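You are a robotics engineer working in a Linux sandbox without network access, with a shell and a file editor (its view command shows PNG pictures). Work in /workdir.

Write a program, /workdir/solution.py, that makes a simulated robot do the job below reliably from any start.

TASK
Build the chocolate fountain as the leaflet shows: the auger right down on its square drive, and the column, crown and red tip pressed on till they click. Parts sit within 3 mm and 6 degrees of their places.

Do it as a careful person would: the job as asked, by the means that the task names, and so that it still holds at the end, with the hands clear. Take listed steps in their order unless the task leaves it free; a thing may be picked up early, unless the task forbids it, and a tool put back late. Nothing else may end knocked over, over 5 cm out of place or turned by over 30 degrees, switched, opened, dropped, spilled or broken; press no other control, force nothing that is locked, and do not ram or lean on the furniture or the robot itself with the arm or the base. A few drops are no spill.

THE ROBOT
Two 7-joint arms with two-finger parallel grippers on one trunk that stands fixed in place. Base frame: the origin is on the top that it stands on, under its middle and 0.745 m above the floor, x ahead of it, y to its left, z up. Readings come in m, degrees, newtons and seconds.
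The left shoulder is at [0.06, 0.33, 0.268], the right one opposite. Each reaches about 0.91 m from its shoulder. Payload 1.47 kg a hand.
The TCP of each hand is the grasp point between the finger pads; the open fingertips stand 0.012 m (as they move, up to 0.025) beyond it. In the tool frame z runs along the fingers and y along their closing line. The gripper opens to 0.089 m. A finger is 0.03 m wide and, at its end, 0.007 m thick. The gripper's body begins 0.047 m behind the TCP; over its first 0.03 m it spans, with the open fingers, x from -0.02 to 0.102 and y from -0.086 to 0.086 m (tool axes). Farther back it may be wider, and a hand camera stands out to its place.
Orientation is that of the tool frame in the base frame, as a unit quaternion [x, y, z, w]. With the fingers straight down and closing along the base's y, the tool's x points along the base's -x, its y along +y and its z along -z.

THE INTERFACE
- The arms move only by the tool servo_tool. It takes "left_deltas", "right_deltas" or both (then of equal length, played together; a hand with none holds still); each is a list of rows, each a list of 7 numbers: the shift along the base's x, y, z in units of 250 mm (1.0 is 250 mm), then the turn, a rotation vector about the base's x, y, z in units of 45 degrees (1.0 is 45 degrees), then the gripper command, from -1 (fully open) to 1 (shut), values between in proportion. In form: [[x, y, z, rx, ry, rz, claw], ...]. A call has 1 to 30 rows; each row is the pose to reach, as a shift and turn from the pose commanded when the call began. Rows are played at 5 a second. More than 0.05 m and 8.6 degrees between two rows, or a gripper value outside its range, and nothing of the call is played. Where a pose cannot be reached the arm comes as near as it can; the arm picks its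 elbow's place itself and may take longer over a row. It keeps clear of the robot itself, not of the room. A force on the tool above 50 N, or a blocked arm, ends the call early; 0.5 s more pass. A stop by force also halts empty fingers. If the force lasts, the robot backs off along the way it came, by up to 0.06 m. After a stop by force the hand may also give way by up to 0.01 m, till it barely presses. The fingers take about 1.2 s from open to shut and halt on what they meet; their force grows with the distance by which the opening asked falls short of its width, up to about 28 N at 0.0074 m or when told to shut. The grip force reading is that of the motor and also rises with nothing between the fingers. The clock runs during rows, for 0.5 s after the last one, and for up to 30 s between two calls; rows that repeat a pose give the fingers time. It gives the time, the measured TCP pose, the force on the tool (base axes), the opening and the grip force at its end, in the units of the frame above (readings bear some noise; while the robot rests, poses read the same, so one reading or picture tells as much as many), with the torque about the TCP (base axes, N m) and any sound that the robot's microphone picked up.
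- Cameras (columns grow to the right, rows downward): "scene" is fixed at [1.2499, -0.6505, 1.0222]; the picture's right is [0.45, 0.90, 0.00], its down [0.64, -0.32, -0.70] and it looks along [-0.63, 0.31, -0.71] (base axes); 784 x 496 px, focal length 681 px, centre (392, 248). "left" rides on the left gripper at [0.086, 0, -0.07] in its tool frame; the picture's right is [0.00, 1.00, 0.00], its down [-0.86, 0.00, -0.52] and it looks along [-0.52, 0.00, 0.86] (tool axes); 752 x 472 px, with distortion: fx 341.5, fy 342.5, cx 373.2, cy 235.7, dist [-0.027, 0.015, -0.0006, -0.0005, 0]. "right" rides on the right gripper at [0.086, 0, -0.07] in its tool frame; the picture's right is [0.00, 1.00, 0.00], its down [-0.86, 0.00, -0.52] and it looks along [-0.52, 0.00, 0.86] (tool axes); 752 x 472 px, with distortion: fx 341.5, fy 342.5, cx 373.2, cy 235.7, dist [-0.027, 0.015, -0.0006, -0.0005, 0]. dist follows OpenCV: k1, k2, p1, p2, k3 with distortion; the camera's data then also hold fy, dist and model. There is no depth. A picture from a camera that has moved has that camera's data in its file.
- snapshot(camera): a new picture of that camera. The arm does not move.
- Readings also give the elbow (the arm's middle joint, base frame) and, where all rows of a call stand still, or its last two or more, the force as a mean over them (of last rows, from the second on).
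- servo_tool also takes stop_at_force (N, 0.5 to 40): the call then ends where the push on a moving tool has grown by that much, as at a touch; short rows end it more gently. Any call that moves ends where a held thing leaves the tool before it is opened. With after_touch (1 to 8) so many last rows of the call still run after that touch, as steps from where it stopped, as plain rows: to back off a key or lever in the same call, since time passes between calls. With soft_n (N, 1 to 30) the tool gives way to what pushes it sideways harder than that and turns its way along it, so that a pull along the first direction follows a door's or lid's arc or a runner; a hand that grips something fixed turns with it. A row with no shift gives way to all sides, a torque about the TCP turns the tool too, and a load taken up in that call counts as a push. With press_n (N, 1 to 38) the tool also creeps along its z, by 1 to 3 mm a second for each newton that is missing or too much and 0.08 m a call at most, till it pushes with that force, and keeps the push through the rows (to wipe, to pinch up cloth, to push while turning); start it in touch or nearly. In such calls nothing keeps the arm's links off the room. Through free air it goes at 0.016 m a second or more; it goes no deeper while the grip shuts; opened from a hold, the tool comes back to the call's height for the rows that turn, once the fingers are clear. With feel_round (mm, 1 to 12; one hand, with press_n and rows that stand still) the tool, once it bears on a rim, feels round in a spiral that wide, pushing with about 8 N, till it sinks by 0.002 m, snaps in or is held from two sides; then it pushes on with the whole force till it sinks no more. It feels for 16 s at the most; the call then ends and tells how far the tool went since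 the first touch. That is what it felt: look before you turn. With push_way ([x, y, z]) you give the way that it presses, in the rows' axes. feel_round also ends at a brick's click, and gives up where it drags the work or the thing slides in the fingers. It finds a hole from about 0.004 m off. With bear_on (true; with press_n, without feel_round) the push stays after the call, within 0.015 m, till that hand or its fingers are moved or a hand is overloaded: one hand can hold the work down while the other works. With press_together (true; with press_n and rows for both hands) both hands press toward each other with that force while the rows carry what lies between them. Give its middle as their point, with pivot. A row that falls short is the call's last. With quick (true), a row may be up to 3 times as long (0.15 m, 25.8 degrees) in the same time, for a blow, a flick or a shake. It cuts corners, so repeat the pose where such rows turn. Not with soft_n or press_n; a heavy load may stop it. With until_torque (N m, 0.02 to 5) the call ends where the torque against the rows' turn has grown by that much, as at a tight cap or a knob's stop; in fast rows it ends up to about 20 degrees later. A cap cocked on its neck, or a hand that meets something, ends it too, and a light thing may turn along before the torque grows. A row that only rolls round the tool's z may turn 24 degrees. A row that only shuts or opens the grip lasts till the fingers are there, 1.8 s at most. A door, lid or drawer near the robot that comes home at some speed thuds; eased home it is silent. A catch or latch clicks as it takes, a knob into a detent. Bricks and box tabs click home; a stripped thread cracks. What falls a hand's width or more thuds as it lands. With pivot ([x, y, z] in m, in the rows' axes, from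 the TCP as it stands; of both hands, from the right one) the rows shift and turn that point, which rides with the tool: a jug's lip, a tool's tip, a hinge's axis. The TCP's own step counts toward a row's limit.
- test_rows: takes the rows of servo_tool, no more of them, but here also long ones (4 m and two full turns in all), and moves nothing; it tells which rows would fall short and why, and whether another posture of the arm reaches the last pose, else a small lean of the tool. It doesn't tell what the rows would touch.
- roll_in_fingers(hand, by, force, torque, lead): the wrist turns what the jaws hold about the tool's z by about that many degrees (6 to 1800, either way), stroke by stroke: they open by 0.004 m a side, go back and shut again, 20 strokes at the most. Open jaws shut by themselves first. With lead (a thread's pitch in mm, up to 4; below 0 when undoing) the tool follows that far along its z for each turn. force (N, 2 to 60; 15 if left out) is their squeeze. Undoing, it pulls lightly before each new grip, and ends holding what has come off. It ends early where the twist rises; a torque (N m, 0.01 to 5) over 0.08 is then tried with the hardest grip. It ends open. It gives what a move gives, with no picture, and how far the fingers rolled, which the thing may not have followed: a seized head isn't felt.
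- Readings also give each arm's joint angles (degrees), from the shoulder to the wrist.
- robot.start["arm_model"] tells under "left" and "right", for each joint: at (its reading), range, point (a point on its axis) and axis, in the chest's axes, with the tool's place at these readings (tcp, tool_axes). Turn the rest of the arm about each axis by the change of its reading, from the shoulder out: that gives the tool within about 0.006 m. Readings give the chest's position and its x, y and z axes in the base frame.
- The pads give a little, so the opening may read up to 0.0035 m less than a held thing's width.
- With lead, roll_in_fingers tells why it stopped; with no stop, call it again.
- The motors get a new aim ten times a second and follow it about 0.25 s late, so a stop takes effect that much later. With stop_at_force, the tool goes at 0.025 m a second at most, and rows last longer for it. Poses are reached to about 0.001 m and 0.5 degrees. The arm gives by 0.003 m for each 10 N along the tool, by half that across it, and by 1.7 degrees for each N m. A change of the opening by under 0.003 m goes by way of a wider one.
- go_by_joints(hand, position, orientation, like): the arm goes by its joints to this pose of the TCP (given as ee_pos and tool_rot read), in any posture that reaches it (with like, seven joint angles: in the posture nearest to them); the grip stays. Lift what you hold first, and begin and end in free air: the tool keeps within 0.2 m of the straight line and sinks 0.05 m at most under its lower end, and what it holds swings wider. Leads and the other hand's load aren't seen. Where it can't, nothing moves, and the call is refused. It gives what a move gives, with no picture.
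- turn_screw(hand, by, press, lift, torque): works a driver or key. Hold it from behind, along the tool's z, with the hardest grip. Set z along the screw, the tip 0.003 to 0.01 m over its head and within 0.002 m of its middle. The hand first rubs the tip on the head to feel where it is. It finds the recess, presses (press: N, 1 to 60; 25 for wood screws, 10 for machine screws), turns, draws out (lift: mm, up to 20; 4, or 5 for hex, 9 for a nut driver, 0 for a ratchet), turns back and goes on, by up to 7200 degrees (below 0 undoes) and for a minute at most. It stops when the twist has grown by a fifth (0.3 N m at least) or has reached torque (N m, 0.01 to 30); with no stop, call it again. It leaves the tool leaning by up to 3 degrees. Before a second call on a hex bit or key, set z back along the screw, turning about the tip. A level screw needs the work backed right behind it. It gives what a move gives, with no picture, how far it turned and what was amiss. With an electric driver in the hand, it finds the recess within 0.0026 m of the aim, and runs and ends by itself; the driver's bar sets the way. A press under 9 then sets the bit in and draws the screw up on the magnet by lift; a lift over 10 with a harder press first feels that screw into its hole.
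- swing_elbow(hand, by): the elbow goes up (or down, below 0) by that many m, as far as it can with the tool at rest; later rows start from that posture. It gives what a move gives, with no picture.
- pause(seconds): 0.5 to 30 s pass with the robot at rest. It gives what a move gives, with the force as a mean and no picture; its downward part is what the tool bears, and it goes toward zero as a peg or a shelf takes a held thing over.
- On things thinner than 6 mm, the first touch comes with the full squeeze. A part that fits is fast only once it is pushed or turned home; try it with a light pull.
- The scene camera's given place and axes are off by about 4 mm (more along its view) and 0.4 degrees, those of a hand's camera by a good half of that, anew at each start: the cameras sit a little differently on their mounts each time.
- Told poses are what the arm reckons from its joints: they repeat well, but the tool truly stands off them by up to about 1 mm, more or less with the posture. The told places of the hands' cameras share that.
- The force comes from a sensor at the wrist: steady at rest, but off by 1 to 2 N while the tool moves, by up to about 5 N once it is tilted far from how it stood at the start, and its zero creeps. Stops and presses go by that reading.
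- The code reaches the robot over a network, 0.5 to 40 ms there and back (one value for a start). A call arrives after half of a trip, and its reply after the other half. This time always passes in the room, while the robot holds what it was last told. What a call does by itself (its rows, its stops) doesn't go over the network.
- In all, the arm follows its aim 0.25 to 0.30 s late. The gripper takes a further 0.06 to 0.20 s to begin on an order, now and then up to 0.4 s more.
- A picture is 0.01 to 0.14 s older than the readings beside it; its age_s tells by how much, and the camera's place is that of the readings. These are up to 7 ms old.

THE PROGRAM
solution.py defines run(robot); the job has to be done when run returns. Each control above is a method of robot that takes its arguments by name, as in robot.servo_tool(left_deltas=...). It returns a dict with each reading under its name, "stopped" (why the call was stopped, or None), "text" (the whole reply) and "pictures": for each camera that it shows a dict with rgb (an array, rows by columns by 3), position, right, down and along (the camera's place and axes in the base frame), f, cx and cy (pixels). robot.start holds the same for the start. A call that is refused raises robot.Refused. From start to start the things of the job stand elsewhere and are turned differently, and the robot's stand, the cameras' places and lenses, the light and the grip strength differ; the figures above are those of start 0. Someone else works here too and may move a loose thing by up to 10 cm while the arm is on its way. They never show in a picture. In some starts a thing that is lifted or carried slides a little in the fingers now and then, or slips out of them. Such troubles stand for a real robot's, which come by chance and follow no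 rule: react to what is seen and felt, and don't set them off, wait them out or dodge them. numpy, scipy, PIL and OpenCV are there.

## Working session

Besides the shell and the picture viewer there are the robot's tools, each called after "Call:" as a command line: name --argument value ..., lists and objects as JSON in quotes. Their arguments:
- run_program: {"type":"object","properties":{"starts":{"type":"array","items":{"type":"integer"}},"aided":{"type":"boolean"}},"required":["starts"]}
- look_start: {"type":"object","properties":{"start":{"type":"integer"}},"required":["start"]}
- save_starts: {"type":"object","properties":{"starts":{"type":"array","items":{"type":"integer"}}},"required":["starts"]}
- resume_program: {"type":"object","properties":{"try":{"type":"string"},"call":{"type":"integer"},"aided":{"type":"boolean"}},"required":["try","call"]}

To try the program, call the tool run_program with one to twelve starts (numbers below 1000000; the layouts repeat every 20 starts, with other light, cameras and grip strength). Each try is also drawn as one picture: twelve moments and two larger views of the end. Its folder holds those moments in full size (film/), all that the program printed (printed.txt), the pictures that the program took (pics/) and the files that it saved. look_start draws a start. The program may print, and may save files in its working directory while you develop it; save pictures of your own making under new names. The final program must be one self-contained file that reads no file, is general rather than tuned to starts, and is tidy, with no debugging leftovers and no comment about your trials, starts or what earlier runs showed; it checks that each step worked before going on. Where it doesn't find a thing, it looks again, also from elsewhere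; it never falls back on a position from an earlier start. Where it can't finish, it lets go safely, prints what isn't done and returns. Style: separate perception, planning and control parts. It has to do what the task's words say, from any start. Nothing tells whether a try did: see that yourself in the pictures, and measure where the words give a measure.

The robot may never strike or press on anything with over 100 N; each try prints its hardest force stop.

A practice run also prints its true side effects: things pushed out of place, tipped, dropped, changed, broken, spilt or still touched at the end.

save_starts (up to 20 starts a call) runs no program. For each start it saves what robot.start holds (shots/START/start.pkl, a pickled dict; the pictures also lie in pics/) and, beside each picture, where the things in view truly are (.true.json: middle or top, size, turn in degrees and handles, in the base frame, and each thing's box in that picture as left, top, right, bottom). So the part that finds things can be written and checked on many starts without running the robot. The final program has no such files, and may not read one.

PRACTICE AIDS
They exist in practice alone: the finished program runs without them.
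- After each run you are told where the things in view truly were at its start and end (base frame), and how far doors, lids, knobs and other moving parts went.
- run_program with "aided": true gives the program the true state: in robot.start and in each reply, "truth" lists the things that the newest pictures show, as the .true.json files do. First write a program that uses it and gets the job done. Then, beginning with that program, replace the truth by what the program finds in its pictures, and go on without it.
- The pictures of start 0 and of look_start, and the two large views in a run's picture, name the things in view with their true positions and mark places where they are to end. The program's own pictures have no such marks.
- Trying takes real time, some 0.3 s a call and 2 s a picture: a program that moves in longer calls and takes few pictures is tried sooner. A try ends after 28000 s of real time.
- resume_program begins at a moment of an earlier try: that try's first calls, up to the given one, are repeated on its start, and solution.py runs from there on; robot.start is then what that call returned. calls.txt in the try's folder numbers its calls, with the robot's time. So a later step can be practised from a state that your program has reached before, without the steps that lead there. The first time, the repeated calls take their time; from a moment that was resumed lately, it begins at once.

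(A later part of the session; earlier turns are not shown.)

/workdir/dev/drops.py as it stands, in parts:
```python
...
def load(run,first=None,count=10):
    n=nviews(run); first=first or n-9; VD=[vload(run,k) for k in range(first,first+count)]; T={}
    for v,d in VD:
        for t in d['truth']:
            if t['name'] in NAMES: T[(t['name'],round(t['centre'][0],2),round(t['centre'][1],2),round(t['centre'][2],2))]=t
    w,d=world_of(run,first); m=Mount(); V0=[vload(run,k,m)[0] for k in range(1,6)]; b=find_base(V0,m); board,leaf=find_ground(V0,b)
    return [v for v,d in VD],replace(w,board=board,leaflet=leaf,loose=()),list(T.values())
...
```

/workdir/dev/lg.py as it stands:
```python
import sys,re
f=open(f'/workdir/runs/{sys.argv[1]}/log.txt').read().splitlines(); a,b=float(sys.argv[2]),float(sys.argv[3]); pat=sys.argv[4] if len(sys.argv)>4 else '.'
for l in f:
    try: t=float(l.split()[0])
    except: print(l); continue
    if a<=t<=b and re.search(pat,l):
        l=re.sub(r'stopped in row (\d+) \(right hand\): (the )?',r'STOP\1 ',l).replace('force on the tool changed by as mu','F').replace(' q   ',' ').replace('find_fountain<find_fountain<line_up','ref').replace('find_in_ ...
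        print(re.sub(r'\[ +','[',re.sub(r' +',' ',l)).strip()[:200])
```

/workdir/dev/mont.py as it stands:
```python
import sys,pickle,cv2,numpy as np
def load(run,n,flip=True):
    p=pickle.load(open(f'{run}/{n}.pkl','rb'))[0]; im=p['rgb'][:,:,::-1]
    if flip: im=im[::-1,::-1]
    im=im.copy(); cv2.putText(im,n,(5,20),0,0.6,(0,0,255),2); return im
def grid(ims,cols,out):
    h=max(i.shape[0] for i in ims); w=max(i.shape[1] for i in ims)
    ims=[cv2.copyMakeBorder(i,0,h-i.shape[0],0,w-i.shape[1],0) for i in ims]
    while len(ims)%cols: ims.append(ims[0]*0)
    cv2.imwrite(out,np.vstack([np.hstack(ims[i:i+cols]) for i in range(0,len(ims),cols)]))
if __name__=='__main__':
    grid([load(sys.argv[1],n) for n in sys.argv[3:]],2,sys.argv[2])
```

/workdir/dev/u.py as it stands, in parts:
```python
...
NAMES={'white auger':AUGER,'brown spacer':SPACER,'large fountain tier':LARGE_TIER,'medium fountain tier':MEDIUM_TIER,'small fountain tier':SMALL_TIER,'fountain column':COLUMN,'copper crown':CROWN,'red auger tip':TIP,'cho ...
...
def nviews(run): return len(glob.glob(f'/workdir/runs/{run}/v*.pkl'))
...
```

Call:
run_program --starts '[212,213,214,215,216,217,218,219,223,220,221,222]'

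```text
start 212: the program ran to its end; ended at 393 s after 219 calls; force stops 0; side effects: none; picture: runs/019_start212/film.png
truly, at the start (base frame, m): white auger middle [0.72, -0.085, 0.099], turned 0.0 degrees; brown spacer middle [0.168, -0.126, 0.015], turned -175.0 degrees; large fountain tier middle [0.306, -0.203, 0.023], turned 173.0 degrees; brown spacer middle [0.206, -0.359, 0.016], turned 126.0 degrees; medium fountain tier middle [0.561, -0.09, 0.023], turned 16.0 degrees; brown spacer middle [0.792, -0.029, 0.015], turned -119.0 degrees; small fountain tier middle [0.283, -0.063, 0.023], turned -72.0 degrees; fountain column middle [0.436, -0.381, 0.081], turned -132.0 degrees; copper crown middle [0.653, -0.259, 0.019], turned 125.0 degrees; red auger tip middle [0.699, -0.153, 0.02], turned 7.0 degrees; chocolate fountain base middle [0.49, -0.255, 0.052], turned 0.0 degrees; chocolate fountain leaflet middle [0.487, 0.105, 0.133], turned -1.0 degrees; blue party board middle [0.49, -0.195, 0.028], turned 0.0 degrees
truly, at the end (base frame, m): white auger middle [0.491, -0.255, 0.153], turned -1.0 degrees; large fountain tier middle [0.49, -0.255, 0.115], turned 173.0 degrees; brown spacer middle [0.491, -0.255, 0.137], turned 153.0 degrees; medium fountain tier middle [0.49, -0.255, 0.159], turned 2.0 degrees; brown spacer middle [0.49, -0.255, 0.181], turned -104.0 degrees; small fountain tier middle [0.49, -0.255, 0.203], turned -71.0 degrees; fountain column middle [0.49, -0.255, 0.145], turned -132.0 degrees; copper crown middle [0.49, -0.255, 0.227], turned 125.0 degrees; red auger tip middle [0.491, -0.255, 0.242], turned 2.0 degrees; chocolate fountain base middle [0.49, -0.255, 0.052], turned 0.0 degrees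; chocolate fountain leaflet middle [0.487, 0.105, 0.133], turned -1.0 degrees; blue party board middle [0.49, -0.195, 0.028], turned 0.0 degrees
Looking again: the medium tier is not where it was.
The fountain is built.
t 392.8 wall 995 looks 51

start 213: the program ran to its end; ended at 434 s after 244 calls; force stops 0; side effects: none; picture: runs/019_start213/film.png
truly, at the start (base frame, m): white auger middle [0.82, -0.085, 0.099], turned 0.0 degrees; brown spacer middle [0.587, -0.075, 0.019], turned -35.0 degrees; large fountain tier middle [0.48, -0.1, 0.023], turned 0.0 degrees; brown spacer middle [0.329, -0.15, 0.019], turned 21.0 degrees; medium fountain tier middle [0.707, -0.075, 0.023], turned -3.0 degrees; brown spacer middle [0.838, -0.153, 0.019], turned 176.0 degrees; small fountain tier middle [0.244, -0.092, 0.017], turned -103.0 degrees; fountain column middle [0.418, -0.3, 0.091], turned -98.0 degrees; copper crown middle [0.775, -0.292, 0.019], turned -55.0 degrees; red auger tip middle [0.732, -0.195, 0.02], turned -41.0 degrees; chocolate fountain base middle [0.59, -0.255, 0.052], turned 0.0 degrees; chocolate fountain leaflet middle [0.625, 0.146, 0.133], turned 13.0 degrees; blue party board middle [0.59, -0.195, 0.028], turned 0.0 degrees
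truly, at the end (base frame, m): white auger middle [0.59, -0.255, 0.153], turned 84.0 degrees; brown spacer middle [0.59, -0.255, 0.181], turned -65.0 degrees; large fountain tier middle [0.59, -0.255, 0.115], turned -14.0 degrees; brown spacer middle [0.59, -0.255, 0.093], turned 21.0 degrees; medium fountain tier middle [0.59, -0.255, 0.159], turned -2.0 degrees; brown spacer middle [0.59, -0.255, 0.137], turned 48.0 degrees; small fountain tier middle [0.59, -0.255, 0.203], turned -57.0 degrees; fountain column middle [0.59, -0.255, 0.145], turned -101.0 degrees; copper crown middle [0.59, -0.255, 0.227], turned -56.0 degrees; red auger tip middle [0.59, -0.255, 0.242], turned -41.0 degrees; chocolate fountain base middle [0.59, -0.255, 0.052], turned 0.0 degrees
The fountain is built.
t 434.2 wall 1087 looks 47

start 214: the program ran to its end; ended at 360 s after 211 calls; force stops 0; side effects: none; picture: runs/019_start214/film.png
truly, at the start (base frame, m): white auger middle [0.72, -0.085, 0.099], turned 0.0 degrees; brown spacer middle [0.297, -0.234, 0.019], turned -6.0 degrees; large fountain tier middle [0.38, -0.1, 0.023], turned 0.0 degrees; brown spacer middle [0.22, -0.172, 0.019], turned -118.0 degrees; medium fountain tier middle [0.768, -0.192, 0.023], turned 113.0 degrees; brown spacer middle [0.76, -0.319, 0.019], turned 98.0 degrees; small fountain tier middle [0.278, -0.356, 0.022], turned 13.0 degrees; fountain column middle [0.219, -0.244, 0.091], turned -64.0 degrees; copper crown middle [0.659, -0.346, 0.019], turned 138.0 degrees; red auger tip middle [0.652, -0.214, 0.02], turned 98.0 degrees; chocolate fountain leaflet middle [0.524, 0.147, 0.133], turned 1.0 degrees; blue party board middle [0.49, -0.195, 0.028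], turned 0.0 degrees; chocolate fountain base middle [0.49, -0.255, 0.052], turned 0.0 degrees
truly, at the end (base frame, m): white auger middle [0.491, -0.254, 0.153], turned -1.0 degrees; large fountain tier middle [0.491, -0.255, 0.115], turned 0.0 degrees; medium fountain tier middle [0.491, -0.255, 0.159], turned 98.0 degrees; brown spacer middle [0.491, -0.255, 0.181], turned 98.0 degrees; small fountain tier middle [0.49, -0.254, 0.203], turned -1.0 degrees; fountain column middle [0.49, -0.255, 0.145], turned -64.0 degrees; copper crown middle [0.49, -0.255, 0.227], turned 139.0 degrees; red auger tip middle [0.491, -0.254, 0.242], turned 99.0 degrees; chocolate fountain base middle [0.49, -0.255, 0.052], turned 0.0 degrees; blue party board middle [0.49, -0.195, 0.028], turned 0.0 degrees; chocolate fountain leaflet middle [0.524, 0.147, 0.133], turned 1.0 degrees
The fountain is built.
t 359.9 wall 953 looks 44

start 215: the program ran to its end; ended at 359 s after 201 calls; force stops 0; side effects: none; picture: runs/019_start215/film.png
truly, at the start (base frame, m): white auger middle [0.77, -0.085, 0.099], turned 0.0 degrees; brown spacer middle [0.216, -0.262, 0.015], turned -4.0 degrees; large fountain tier middle [0.43, -0.1, 0.023], turned 0.0 degrees; brown spacer middle [0.397, -0.328, 0.019], turned 73.0 degrees; medium fountain tier middle [0.666, -0.08, 0.023], turned -133.0 degrees; brown spacer middle [0.823, -0.099, 0.019], turned -115.0 degrees; small fountain tier middle [0.226, -0.127, 0.022], turned -141.0 degrees; fountain column middle [0.296, -0.218, 0.091], turned -81.0 degrees; copper crown middle [0.692, -0.257, 0.019], turned 45.0 degrees; red auger tip middle [0.556, -0.106, 0.02], turned -154.0 degrees; chocolate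 fountain leaflet middle [0.532, 0.105, 0.133], turned 2.0 degrees; chocolate fountain base middle [0.54, -0.255, 0.052], turned 0.0 degrees; blue party board middle [0.54, -0.195, 0.028], turned 0.0 degrees
truly, at the end (base frame, m): white auger middle [0.54, -0.255, 0.153], turned 0.0 degrees; large fountain tier middle [0.54, -0.255, 0.115], turned 41.0 degrees; brown spacer middle [0.54, -0.255, 0.137], turned 59.0 degrees; medium fountain tier middle [0.54, -0.255, 0.159], turned -163.0 degrees; brown spacer middle [0.54, -0.255, 0.181], turned -145.0 degrees; small fountain tier middle [0.54, -0.255, 0.203], turned -126.0 degrees; fountain column middle [0.54, -0.255, 0.145], turned -82.0 degrees; copper crown middle [0.54, -0.255, 0.227], turned 46.0 degrees; red auger tip middle [0.54, -0.255, 0.242], turned -154.0 degrees; chocolate fountain base middle [0.54, -0.255, 0.052], turned 0.0 degrees
The fountain is built.
t 359.3 wall 893 looks 44

start 216: the program ran to its end; ended at 353 s after 199 calls; force stops 0; side effects: none; picture: runs/019_start216/film.png
truly, at the start (base frame, m): white auger middle [0.72, -0.085, 0.099], turned 0.0 degrees; brown spacer middle [0.34, -0.235, 0.019], turned 0.0 degrees; large fountain tier middle [0.38, -0.1, 0.023], turned 0.0 degrees; brown spacer middle [0.487, -0.036, 0.018], turned 92.0 degrees; medium fountain tier middle [0.591, -0.082, 0.023], turned -152.0 degrees; brown spacer middle [0.71, -0.16, 0.019], turned 21.0 degrees; small fountain tier middle [0.197, -0.124, 0.023], turned 155.0 degrees; fountain column middle [0.24, -0.316, 0.091], turned -21.0 degrees; copper crown middle [0.67, -0.27, 0.019], turned 68.0 degrees; red auger tip middle [0.65, -0.197, 0.02], turned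 55.0 degrees; chocolate fountain leaflet middle [0.529, 0.117, 0.133], turned -1.0 degrees; chocolate fountain base middle [0.49, -0.255, 0.052], turned 0.0 degrees; blue party board middle [0.49, -0.195, 0.028], turned 0.0 degrees
truly, at the end (base frame, m): white auger middle [0.49, -0.255, 0.153], turned -3.0 degrees; brown spacer middle [0.491, -0.255, 0.137], turned 0.0 degrees; large fountain tier middle [0.49, -0.256, 0.115], turned 45.0 degrees; brown spacer middle [0.49, -0.255, 0.093], turned 92.0 degrees; medium fountain tier middle [0.49, -0.255, 0.159], turned -167.0 degrees; small fountain tier middle [0.49, -0.255, 0.203], turned 157.0 degrees; fountain column middle [0.49, -0.255, 0.145], turned -22.0 degrees; copper crown middle [0.49, -0.255, 0.227], turned 69.0 degrees; red auger tip middle [0.49, -0.255, 0.242], turned 58.0 degrees; chocolate fountain base middle [0.49, -0.255, 0.052], turned 0.0 degrees; blue party board middle [0.49, -0.195, 0.028], turned 0.0 degrees
The fountain is built.
t 353.4 wall 891 looks 44

start 217: the program ran to its end; ended at 522 s after 276 calls; force stops 0; side effects: none; picture: runs/019_start217/film.png
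truly, at the start (base frame, m): white auger middle [0.82, -0.085, 0.099], turned 0.0 degrees; brown spacer middle [0.268, -0.274, 0.015], turned 89.0 degrees; large fountain tier middle [0.48, -0.1, 0.023], turned 0.0 degrees; brown spacer middle [0.29, -0.152, 0.019], turned -126.0 degrees; medium fountain tier middle [0.712, -0.101, 0.023], turned -90.0 degrees; brown spacer middle [0.845, 0.001, 0.009], turned -91.0 degrees; small fountain tier middle [0.306, -0.01, 0.018], turned 25.0 degrees; fountain column middle [0.43, -0.281, 0.091], turned -144.0 degrees; copper crown middle [0.774, -0.275, 0.019], turned -45.0 degrees; red auger tip middle [0.724, -0.19, 0.02], turned -114.0 degrees; chocolate fountain leaflet middle [0.583, 0.09, 0.133], turned 0.0 degrees; chocolate fountain base middle [0.59, -0.255, 0.052], turned 0.0 degrees; blue party board middle [0.59, -0.195, 0.028], turned 0.0 degrees
truly, at the end (base frame, m): white auger middle [0.59, -0.255, 0.153], turned -87.0 degrees; brown spacer middle [0.59, -0.255, 0.137], turned 111.0 degrees; large fountain tier middle [0.59, -0.255, 0.115], turned -30.0 degrees; brown spacer middle [0.59, -0.256, 0.093], turned -171.0 degrees; medium fountain tier middle [0.59, -0.255, 0.159], turned -120.0 degrees; brown spacer middle [0.591, -0.255, 0.181], turned -82.0 degrees; small fountain tier middle [0.59, -0.256, 0.203], turned 30.0 degrees; fountain column middle [0.59, -0.255, 0.145], turned -144.0 degrees; copper crown middle [0.59, -0.255, 0.227], turned -45.0 degrees; red auger tip middle [0.59, -0.255, 0.242], turned -114.0 degrees; chocolate fountain base middle [0.59, -0.255, 0.052], turned 0.0 degrees
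Looking again: the auger is not in the fingers.
Looking again: the spacer is not in the fingers.
The fountain is built.
t 522.0 wall 1142 looks 59

start 218: the program ran to its end; ended at 448 s after 273 calls; force stops 0; side effects: none; picture: runs/019_start218/film.png
truly, at the start (base frame, m): white auger middle [0.77, -0.085, 0.099], turned 0.0 degrees; brown spacer middle [0.357, -0.26, 0.019], turned -6.0 degrees; large fountain tier middle [0.43, -0.1, 0.023], turned 0.0 degrees; brown spacer middle [0.272, -0.052, 0.019], turned 27.0 degrees; medium fountain tier middle [0.63, -0.095, 0.023], turned 0.0 degrees; brown spacer middle [0.781, -0.169, 0.019], turned -108.0 degrees; small fountain tier middle [0.291, -0.15, 0.023], turned 99.0 degrees; fountain column middle [0.245, -0.319, 0.091], turned -18.0 degrees; copper crown middle [0.695, -0.305, 0.019], turned 0.0 degrees; red auger tip middle [0.692, -0.218, 0.02], turned -6.0 degrees; chocolate fountain base middle [0.54, -0.255, 0.052], turned 0.0 degrees; chocolate fountain leaflet middle [0.639, 0.117, 0.133], turned 6.0 degrees; blue party board middle [0.54, -0.195, 0.028], turned 0.0 degrees
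truly, at the end (base frame, m): white auger middle [0.54, -0.255, 0.153], turned 7.0 degrees; brown spacer middle [0.54, -0.254, 0.137], turned -6.0 degrees; large fountain tier middle [0.541, -0.255, 0.115], turned 0.0 degrees; brown spacer middle [0.54, -0.254, 0.093], turned 73.0 degrees; medium fountain tier middle [0.54, -0.254, 0.159], turned -18.0 degrees; brown spacer middle [0.54, -0.254, 0.181], turned -108.0 degrees; small fountain tier middle [0.54, -0.255, 0.203], turned 100.0 degrees; fountain column middle [0.54, -0.255, 0.145], turned -23.0 degrees; copper crown middle [0.54, -0.255, 0.227], turned 0.0 degrees; red auger tip middle [0.54, -0.255, 0.242], turned -5.0 degrees; chocolate fountain base middle [0.54, -0.255, 0.052], turned 0.0 degrees
Looking again: the auger is not in the fingers.
Looking again: the crown is not in the fingers.
The fountain is built.
t 448.2 wall 1114 looks 58

start 219: the program ran to its end; ended at 431 s after 245 calls; force stops 0; side effects: none; picture: runs/019_start219/film.png
truly, at the start (base frame, m): white auger middle [0.82, -0.085, 0.099], turned 0.0 degrees; brown spacer middle [0.335, -0.157, 0.019], turned 88.0 degrees; large fountain tier middle [0.48, -0.1, 0.023], turned 0.0 degrees; brown spacer middle [0.308, -0.285, 0.019], turned 25.0 degrees; medium fountain tier middle [0.718, -0.081, 0.023], turned -82.0 degrees; brown spacer middle [0.756, -0.219, 0.019], turned -85.0 degrees; small fountain tier middle [0.253, -0.048, 0.018], turned -52.0 degrees; fountain column middle [0.415, -0.278, 0.091], turned -135.0 degrees; copper crown middle [0.764, -0.361, 0.016], turned -18.0 degrees; red auger tip middle [0.71, -0.174, 0.02], turned 20.0 degrees; chocolate fountain base middle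 [0.59, -0.255, 0.052], turned 0.0 degrees; chocolate fountain leaflet middle [0.617, 0.146, 0.133], turned 11.0 degrees; blue party board middle [0.59, -0.195, 0.028], turned 0.0 degrees
truly, at the end (base frame, m): white auger middle [0.59, -0.255, 0.153], turned 91.0 degrees; brown spacer middle [0.591, -0.255, 0.137], turned 103.0 degrees; large fountain tier middle [0.59, -0.254, 0.115], turned -15.0 degrees; brown spacer middle [0.59, -0.255, 0.093], turned -4.0 degrees; medium fountain tier middle [0.59, -0.255, 0.159], turned -97.0 degrees; brown spacer middle [0.59, -0.254, 0.181], turned -10.0 degrees; small fountain tier middle [0.591, -0.255, 0.203], turned 23.0 degrees; fountain column middle [0.59, -0.255, 0.145], turned -134.0 degrees; copper crown middle [0.59, -0.255, 0.227], turned -22.0 degrees; red auger tip middle [0.59, -0.255, 0.242], turned 22.0 degrees; chocolate fountain base middle [0.59, -0.255, 0.052], turned 0.0 degrees
The fountain is built.
t 430.6 wall 987 looks 47

start 223: the program ran to its end; ended at 364 s after 212 calls; force stops 0; side effects: none; picture: runs/019_start223/film.png
truly, at the start (base frame, m): white auger middle [0.77, -0.085, 0.099], turned 0.0 degrees; brown spacer middle [0.221, -0.225, 0.016], turned 76.0 degrees; large fountain tier middle [0.43, -0.1, 0.023], turned 0.0 degrees; brown spacer middle [0.33, -0.273, 0.019], turned -80.0 degrees; medium fountain tier middle [0.674, -0.083, 0.023], turned 118.0 degrees; brown spacer middle [0.836, -0.265, 0.019], turned 125.0 degrees; small fountain tier middle [0.302, -0.124, 0.023], turned 173.0 degrees; fountain column middle [0.407, -0.338, 0.091], turned 71.0 degrees; copper crown middle [0.684, -0.254, 0.019], turned -14.0 degrees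; red auger tip middle [0.695, -0.177, 0.02], turned -86.0 degrees; chocolate fountain leaflet middle [0.576, 0.123, 0.133], turned -2.0 degrees; chocolate fountain base middle [0.54, -0.255, 0.052], turned 0.0 degrees; blue party board middle [0.54, -0.195, 0.028], turned 0.0 degrees
truly, at the end (base frame, m): white auger middle [0.54, -0.256, 0.153], turned 0.0 degrees; large fountain tier middle [0.54, -0.255, 0.115], turned 60.0 degrees; brown spacer middle [0.541, -0.255, 0.093], turned -80.0 degrees; medium fountain tier middle [0.54, -0.255, 0.159], turned 104.0 degrees; brown spacer middle [0.541, -0.255, 0.181], turned 140.0 degrees; small fountain tier middle [0.54, -0.255, 0.203], turned 159.0 degrees; fountain column middle [0.54, -0.255, 0.145], turned 71.0 degrees; copper crown middle [0.54, -0.255, 0.227], turned -14.0 degrees; red auger tip middle [0.54, -0.256, 0.242], turned -88.0 degrees; chocolate fountain base middle [0.54, -0.255, 0.052], turned 0.0 degrees
The fountain is built.
t 364.2 wall 904 looks 44

start 220: the program ran to its end; ended at 361 s after 206 calls; force stops 0; side effects: none; picture: runs/019_start220/film.png
truly, at the start (base frame, m): white auger middle [0.72, -0.085, 0.099], turned 0.0 degrees; brown spacer middle [0.199, -0.093, 0.019], turned 35.0 degrees; large fountain tier middle [0.38, -0.1, 0.023], turned 0.0 degrees; brown spacer middle [0.172, -0.174, 0.016], turned 14.0 degrees; medium fountain tier middle [0.605, -0.089, 0.023], turned -80.0 degrees; brown spacer middle [0.767, -0.156, 0.019], turned -120.0 degrees; small fountain tier middle [0.181, -0.29, 0.023], turned -130.0 degrees; fountain column middle [0.262, -0.316, 0.091], turned -94.0 degrees; copper crown middle [0.645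, -0.305, 0.019], turned 0.0 degrees; red auger tip middle [0.663, -0.248, 0.02], turned 118.0 degrees; chocolate fountain leaflet middle [0.51, 0.127, 0.133], turned 1.0 degrees; chocolate fountain base middle [0.49, -0.255, 0.052], turned 0.0 degrees; blue party board middle [0.49, -0.195, 0.028], turned 0.0 degrees
truly, at the end (base frame, m): white auger middle [0.49, -0.255, 0.153], turned 0.0 degrees; large fountain tier middle [0.49, -0.255, 0.115], turned 30.0 degrees; medium fountain tier middle [0.49, -0.255, 0.159], turned -95.0 degrees; brown spacer middle [0.491, -0.255, 0.181], turned -119.0 degrees; small fountain tier middle [0.49, -0.255, 0.203], turned -100.0 degrees; fountain column middle [0.49, -0.255, 0.145], turned -95.0 degrees; copper crown middle [0.49, -0.255, 0.227], turned 0.0 degrees; red auger tip middle [0.49, -0.255, 0.242], turned 118.0 degrees; chocolate fountain base middle [0.49, -0.255, 0.052], turned 0.0 degrees; chocolate fountain leaflet middle [0.51, 0.127, 0.133], turned 1.0 degrees; blue party board middle [0.49, -0.195, 0.028], turned 0.0 degrees
The fountain is built.
t 360.7 wall 867 looks 44

start 221: the program ran to its end; ended at 431 s after 235 calls; force stops 0; side effects: none; picture: runs/019_start221/film.png
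truly, at the start (base frame, m): white auger middle [0.82, -0.085, 0.099], turned 0.0 degrees; brown spacer middle [0.311, -0.26, 0.019], turned -165.0 degrees; large fountain tier middle [0.48, -0.1, 0.023], turned 0.0 degrees; brown spacer middle [0.347, -0.172, 0.019], turned 64.0 degrees; medium fountain tier middle [0.702, -0.091, 0.023], turned 74.0 degrees; brown spacer middle [0.731, -0.375, 0.009], turned 118.0 degrees; small fountain tier middle [0.308, -0.018, 0.019], turned 173.0 degrees; fountain column middle [0.37, -0.38, 0.081], turned -67.0 degrees; copper crown middle [0.732, -0.213, 0.019], turned -22.0 degrees; red auger tip middle [0.605, -0.107, 0.02], turned 41.0 degrees; chocolate fountain base middle [0.59, -0.255, 0.052], turned 0.0 degrees; chocolate fountain leaflet middle [0.692, 0.104, 0.133], turned 1.0 degrees; blue party board middle [0.59, -0.195, 0.028], turned 0.0 degrees
truly, at the end (base frame, m): white auger middle [0.59, -0.255, 0.153], turned 90.0 degrees; brown spacer middle [0.589, -0.255, 0.093], turned 180.0 degrees; large fountain tier middle [0.591, -0.255, 0.115], turned 0.0 degrees; brown spacer middle [0.59, -0.255, 0.181], turned 94.0 degrees; medium fountain tier middle [0.591, -0.255, 0.159], turned 45.0 degrees; small fountain tier middle [0.59, -0.255, 0.203], turned 114.0 degrees; fountain column middle [0.59, -0.255, 0.145], turned -66.0 degrees; copper crown middle [0.59, -0.255, 0.227], turned 22.0 degrees; red auger tip middle [0.59, -0.255, 0.242], turned 42.0 degrees; chocolate fountain base middle [0.59, -0.255, 0.052], turned 0.0 degrees
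The fountain is built.
t 430.6 wall 1007 looks 47

start 222: the program ran to its end; ended at 504 s after 280 calls; force stops 0; side effects: none; picture: runs/019_start222/film.png
truly, at the start (base frame, m): white auger middle [0.82, -0.085, 0.099], turned 0.0 degrees; brown spacer middle [0.356, -0.374, 0.009], turned -144.0 degrees; large fountain tier middle [0.48, -0.1, 0.023], turned 0.0 degrees; brown spacer middle [0.338, -0.194, 0.019], turned -169.0 degrees; medium fountain tier middle [0.68, -0.095, 0.023], turned 0.0 degrees; brown spacer middle [0.878, -0.187, 0.019], turned 9.0 degrees; small fountain tier middle [0.294, -0.083, 0.023], turned 70.0 degrees; fountain column middle [0.459, -0.366, 0.081], turned 64.0 degrees; copper crown middle [0.75, -0.355, 0.018], turned 50.0 degrees; red auger tip middle [0.718, -0.211, 0.02], turned -108.0 degrees; chocolate fountain base middle [0.59, -0.255, 0.052], turned 0.0 degrees; chocolate fountain leaflet middle [0.639, 0.08, 0.133], turned 1.0 degrees; blue party board middle [0.59, -0.195, 0.028], turned 0.0 degrees
truly, at the end (base frame, m): white auger middle [0.59, -0.256, 0.153], turned 90.0 degrees; large fountain tier middle [0.59, -0.255, 0.115], turned -15.0 degrees; brown spacer middle [0.59, -0.254, 0.137], turned -139.0 degrees; medium fountain tier middle [0.59, -0.255, 0.159], turned -29.0 degrees; brown spacer middle [0.589, -0.255, 0.181], turned -67.0 degrees; small fountain tier middle [0.59, -0.255, 0.203], turned -2.0 degrees; fountain column middle [0.59, -0.255, 0.145], turned 64.0 degrees; copper crown middle [0.59, -0.255, 0.227], turned 53.0 degrees; red auger tip middle [0.59, -0.256, 0.242], turned -107.0 degrees; chocolate fountain base middle [0.59, -0.255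, 0.052], turned 0.0 degrees
Looking again: the medium tier is not where it was.
The fountain is built.
t 503.8 wall 1081 looks 57
```

View /workdir/runs/019_start217/film.png

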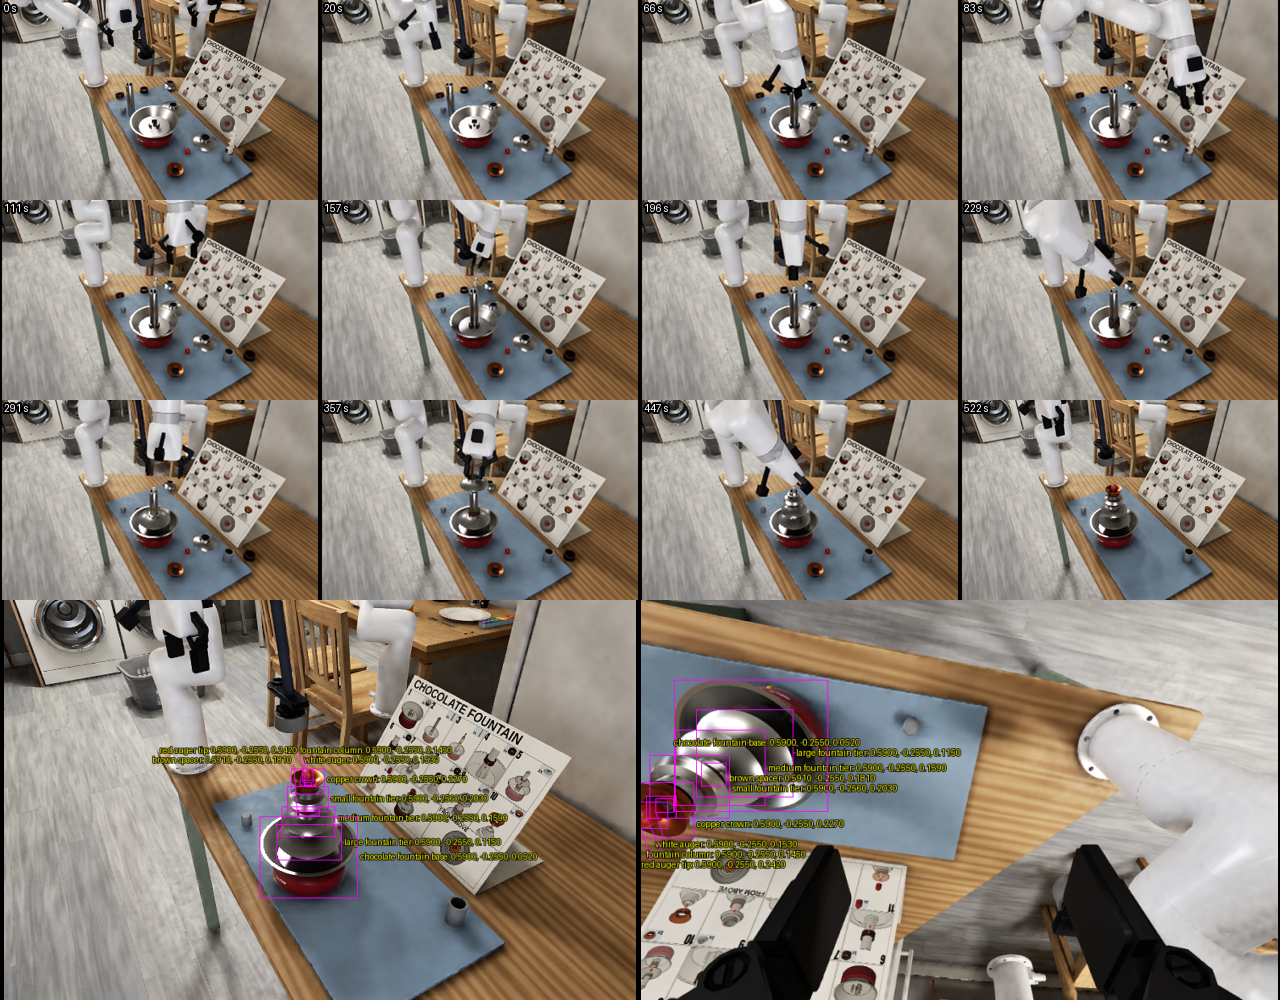

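```bash
cd /workdir && cp -r src src_v6 && cat > tmp/s1.py <<'EOF'
import sys; sys.path.insert(0,'/workdir/dev')
from u import *
for run in ('013_start1000','013_start1001','013_start1002','013_start1003'):
    N=nviews(run); T={}
    for n in range(N-9,N+1):
        for t in pickle.load(open(f'/workdir/runs/{run}/v{n:03d}.pkl','rb'))['truth'] or []: T[(t['name'],round(t['centre'][0],2),round(t['centre'][1],2))]=t
    print(run,'; '.join('%s z%d t%d'%(NAMES[t['name']].name,t['centre'][2]*1e3,t['tilt']) for t in T.values() if t['name'] in NAMES))
EOF
python tmp/s1.py; for r in runs/01[3-9]*; do grep -B2 'not in the fingers' $r/log.txt | grep -q FORCED || grep -B4 'not in the fingers' $r/log.txt | grep -E 'left the tool' | sed -E "s/^ *[0-9.]+ #[0-9]+ ([a-z_<]+) .*foot(\[[^]]*\]).*/$(basename $r) \1 \2/"; done | tr -s ' '
```

```text
013_start1000 auger z106 t16; spacer z19 t180; large tier z23 t0; spacer z19 t0; medium tier z23 t0; spacer z19 t0; small tier z23 t0; column z-730 t90; crown z103 t0; red tip z74 t0; base z52 t0
013_start1001 auger z99 t0; spacer z19 t0; large tier z23 t0; spacer z19 t0; medium tier z23 t0; spacer z9 t0; small tier z19 t11; column z81 t0; crown z19 t0; red tip z20 t0; base z52 t0; crown z19 t0
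013_start1002 auger z153 t0; spacer z93 t0; large tier z25 t175; spacer z84 t90; medium tier z109 t7; spacer z19 t0; small tier z23 t0; column z145 t0; crown z19 t33; red tip z19 t90; base z52 t0
013_start1003 auger z153 t0; spacer z93 t0; large tier z115 t0; medium tier z23 t0; spacer z19 t0; small tier z23 t0; column z145 t0; crown z19 t0; red tip z19 t90; base z52 t0
013_start49 travel<hover<put_on [ 644.3 -160. 226.4]
013_start49 travel<hover<put_on [ 477.8 -166.5 257.2]
015_start2170 move<come_out<take [ 643.9 -261.2 69.2]
015_start97 move<come_out<take [ 429.1 -280.5 70.4]
015_start97 move<come_out<take [ 479.7 -101. 69.7]
016_start117 follow<travel<hover [ 479.1 -202.5 240.4]
016_start2025 follow<travel<hover [ 865.7 -157.1 263.8]
018_start211 follow<travel<hover [ 488.8 -199.1 278.2]
019_start217 follow<travel<hover [ 365. -159.3 239.4]
019_start217 follow<travel<hover [ 482.5 -257.5 279.9]
019_start218 move<come_out<take [771.4 -84.3 71.2]
019_start218 move<come_out<take [ 696.6 -305.9 69. ]
```

```bash
cd /workdir && for r in runs/01[89]*; do echo -n "$(basename $r): snaps $(grep -c 'HEARD.*snap' $r/log.txt) lineups $(grep -c 'LOOK.*line_up' $r/log.txt) stops $(grep -c -E 'stopped on its way|met something' $r/log.txt) maxF $(grep -o -E 'F \[[^]]*\]' $r/log.txt | tr -d 'F[]' | awk '{f=sqrt($1*$1+$2*$2+$3*$3); if(f>m)m=f} END{printf "%.0f",m}') | "; done; echo; python dev/lg.py 019_start217 60 330 'SETBACK|fallen|on fountain|HEARD' | cut -c1-170
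```

```text
018_start200: snaps 3 lineups 10 stops 0 maxF 6 | 018_start201: snaps 3 lineups 10 stops 0 maxF 5 | 018_start202: snaps 3 lineups 10 stops 0 maxF 5 | 018_start203: snaps 1 lineups 9 stops 0 maxF 4 | 018_start204: snaps 3 lineups 10 stops 0 maxF 6 | 018_start205: snaps 3 lineups 10 stops 0 maxF 6 | 018_start206: snaps 3 lineups 10 stops 0 maxF 5 | 018_start207: snaps 3 lineups 11 stops 0 maxF 4 | 018_start208: snaps 3 lineups 10 stops 0 maxF 5 | 018_start209: snaps 3 lineups 10 stops 0 maxF 5 | 018_start210: snaps 3 lineups 10 stops 0 maxF 5 | 018_start211: snaps 3 lineups 10 stops 0 maxF 5 | 019_start212: snaps 3 lineups 10 stops 0 maxF 4 | 019_start213: snaps 3 lineups 10 stops 0 maxF 6 | 019_start214: snaps 3 lineups 10 stops 0 maxF 5 | 019_start215: snaps 3 lineups 10 stops 0 maxF 5 | 019_start216: snaps 3 lineups 10 stops 0 maxF 5 | 019_start217: snaps 3 lineups 11 stops 0 maxF 5 | 019_start218: snaps 3 lineups 10 stops 0 maxF 4 | 019_start219: snaps 3 lineups 10 stops 0 maxF 11 | 019_start220: snaps 3 lineups 10 stops 0 maxF 5 | 019_start221: snaps 3 lineups 10 stops 0 maxF 5 | 019_start222: snaps 3 lineups 10 stops 0 maxF 6 | 019_start223: snaps 3 lineups 10 stops 0 maxF 4 | 
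66.3 #28 feel<press<go_home [589.7 -254.4 228.9] [105.2 10.2 0. ] F [-2.8 -0.6 0.7] w30.0 foot[588.2 -254. 61.9] STOP14 F HEARD snap
67.4 #30 on fountain column True
101.2 #53 follow<travel<hover [360.4 -151.1 418.1] [-58.9 31. -0.1] F [0.1 -0.7 -0.3] w0.0 q [-4, -28, 40, 110, -13, 92, -89] foot[365. -159.3 239.4] STOP12 held thing le
104.0 #55 SETBACK the auger is not in the fingers
124.7 #71 on fountain auger False
124.7 #71 fallen auger auger@[365.8 -137.9 21.2] t90.3 s0.52
226.4 #107 on fountain spacer True
263.5 #126 on fountain large tier True
281.7 #135 follow<travel<hover [481.7 -253.7 311.1] [-107.3 37.3 4.1] F [-0.5 0.5 -1.6] w0.0 q [42, 5, -16, 100, -28, 97, -46] foot[482.5 -257.5 279.9] STOP14 held thing 
284.7 #137 SETBACK the spacer is not in the fingers
```

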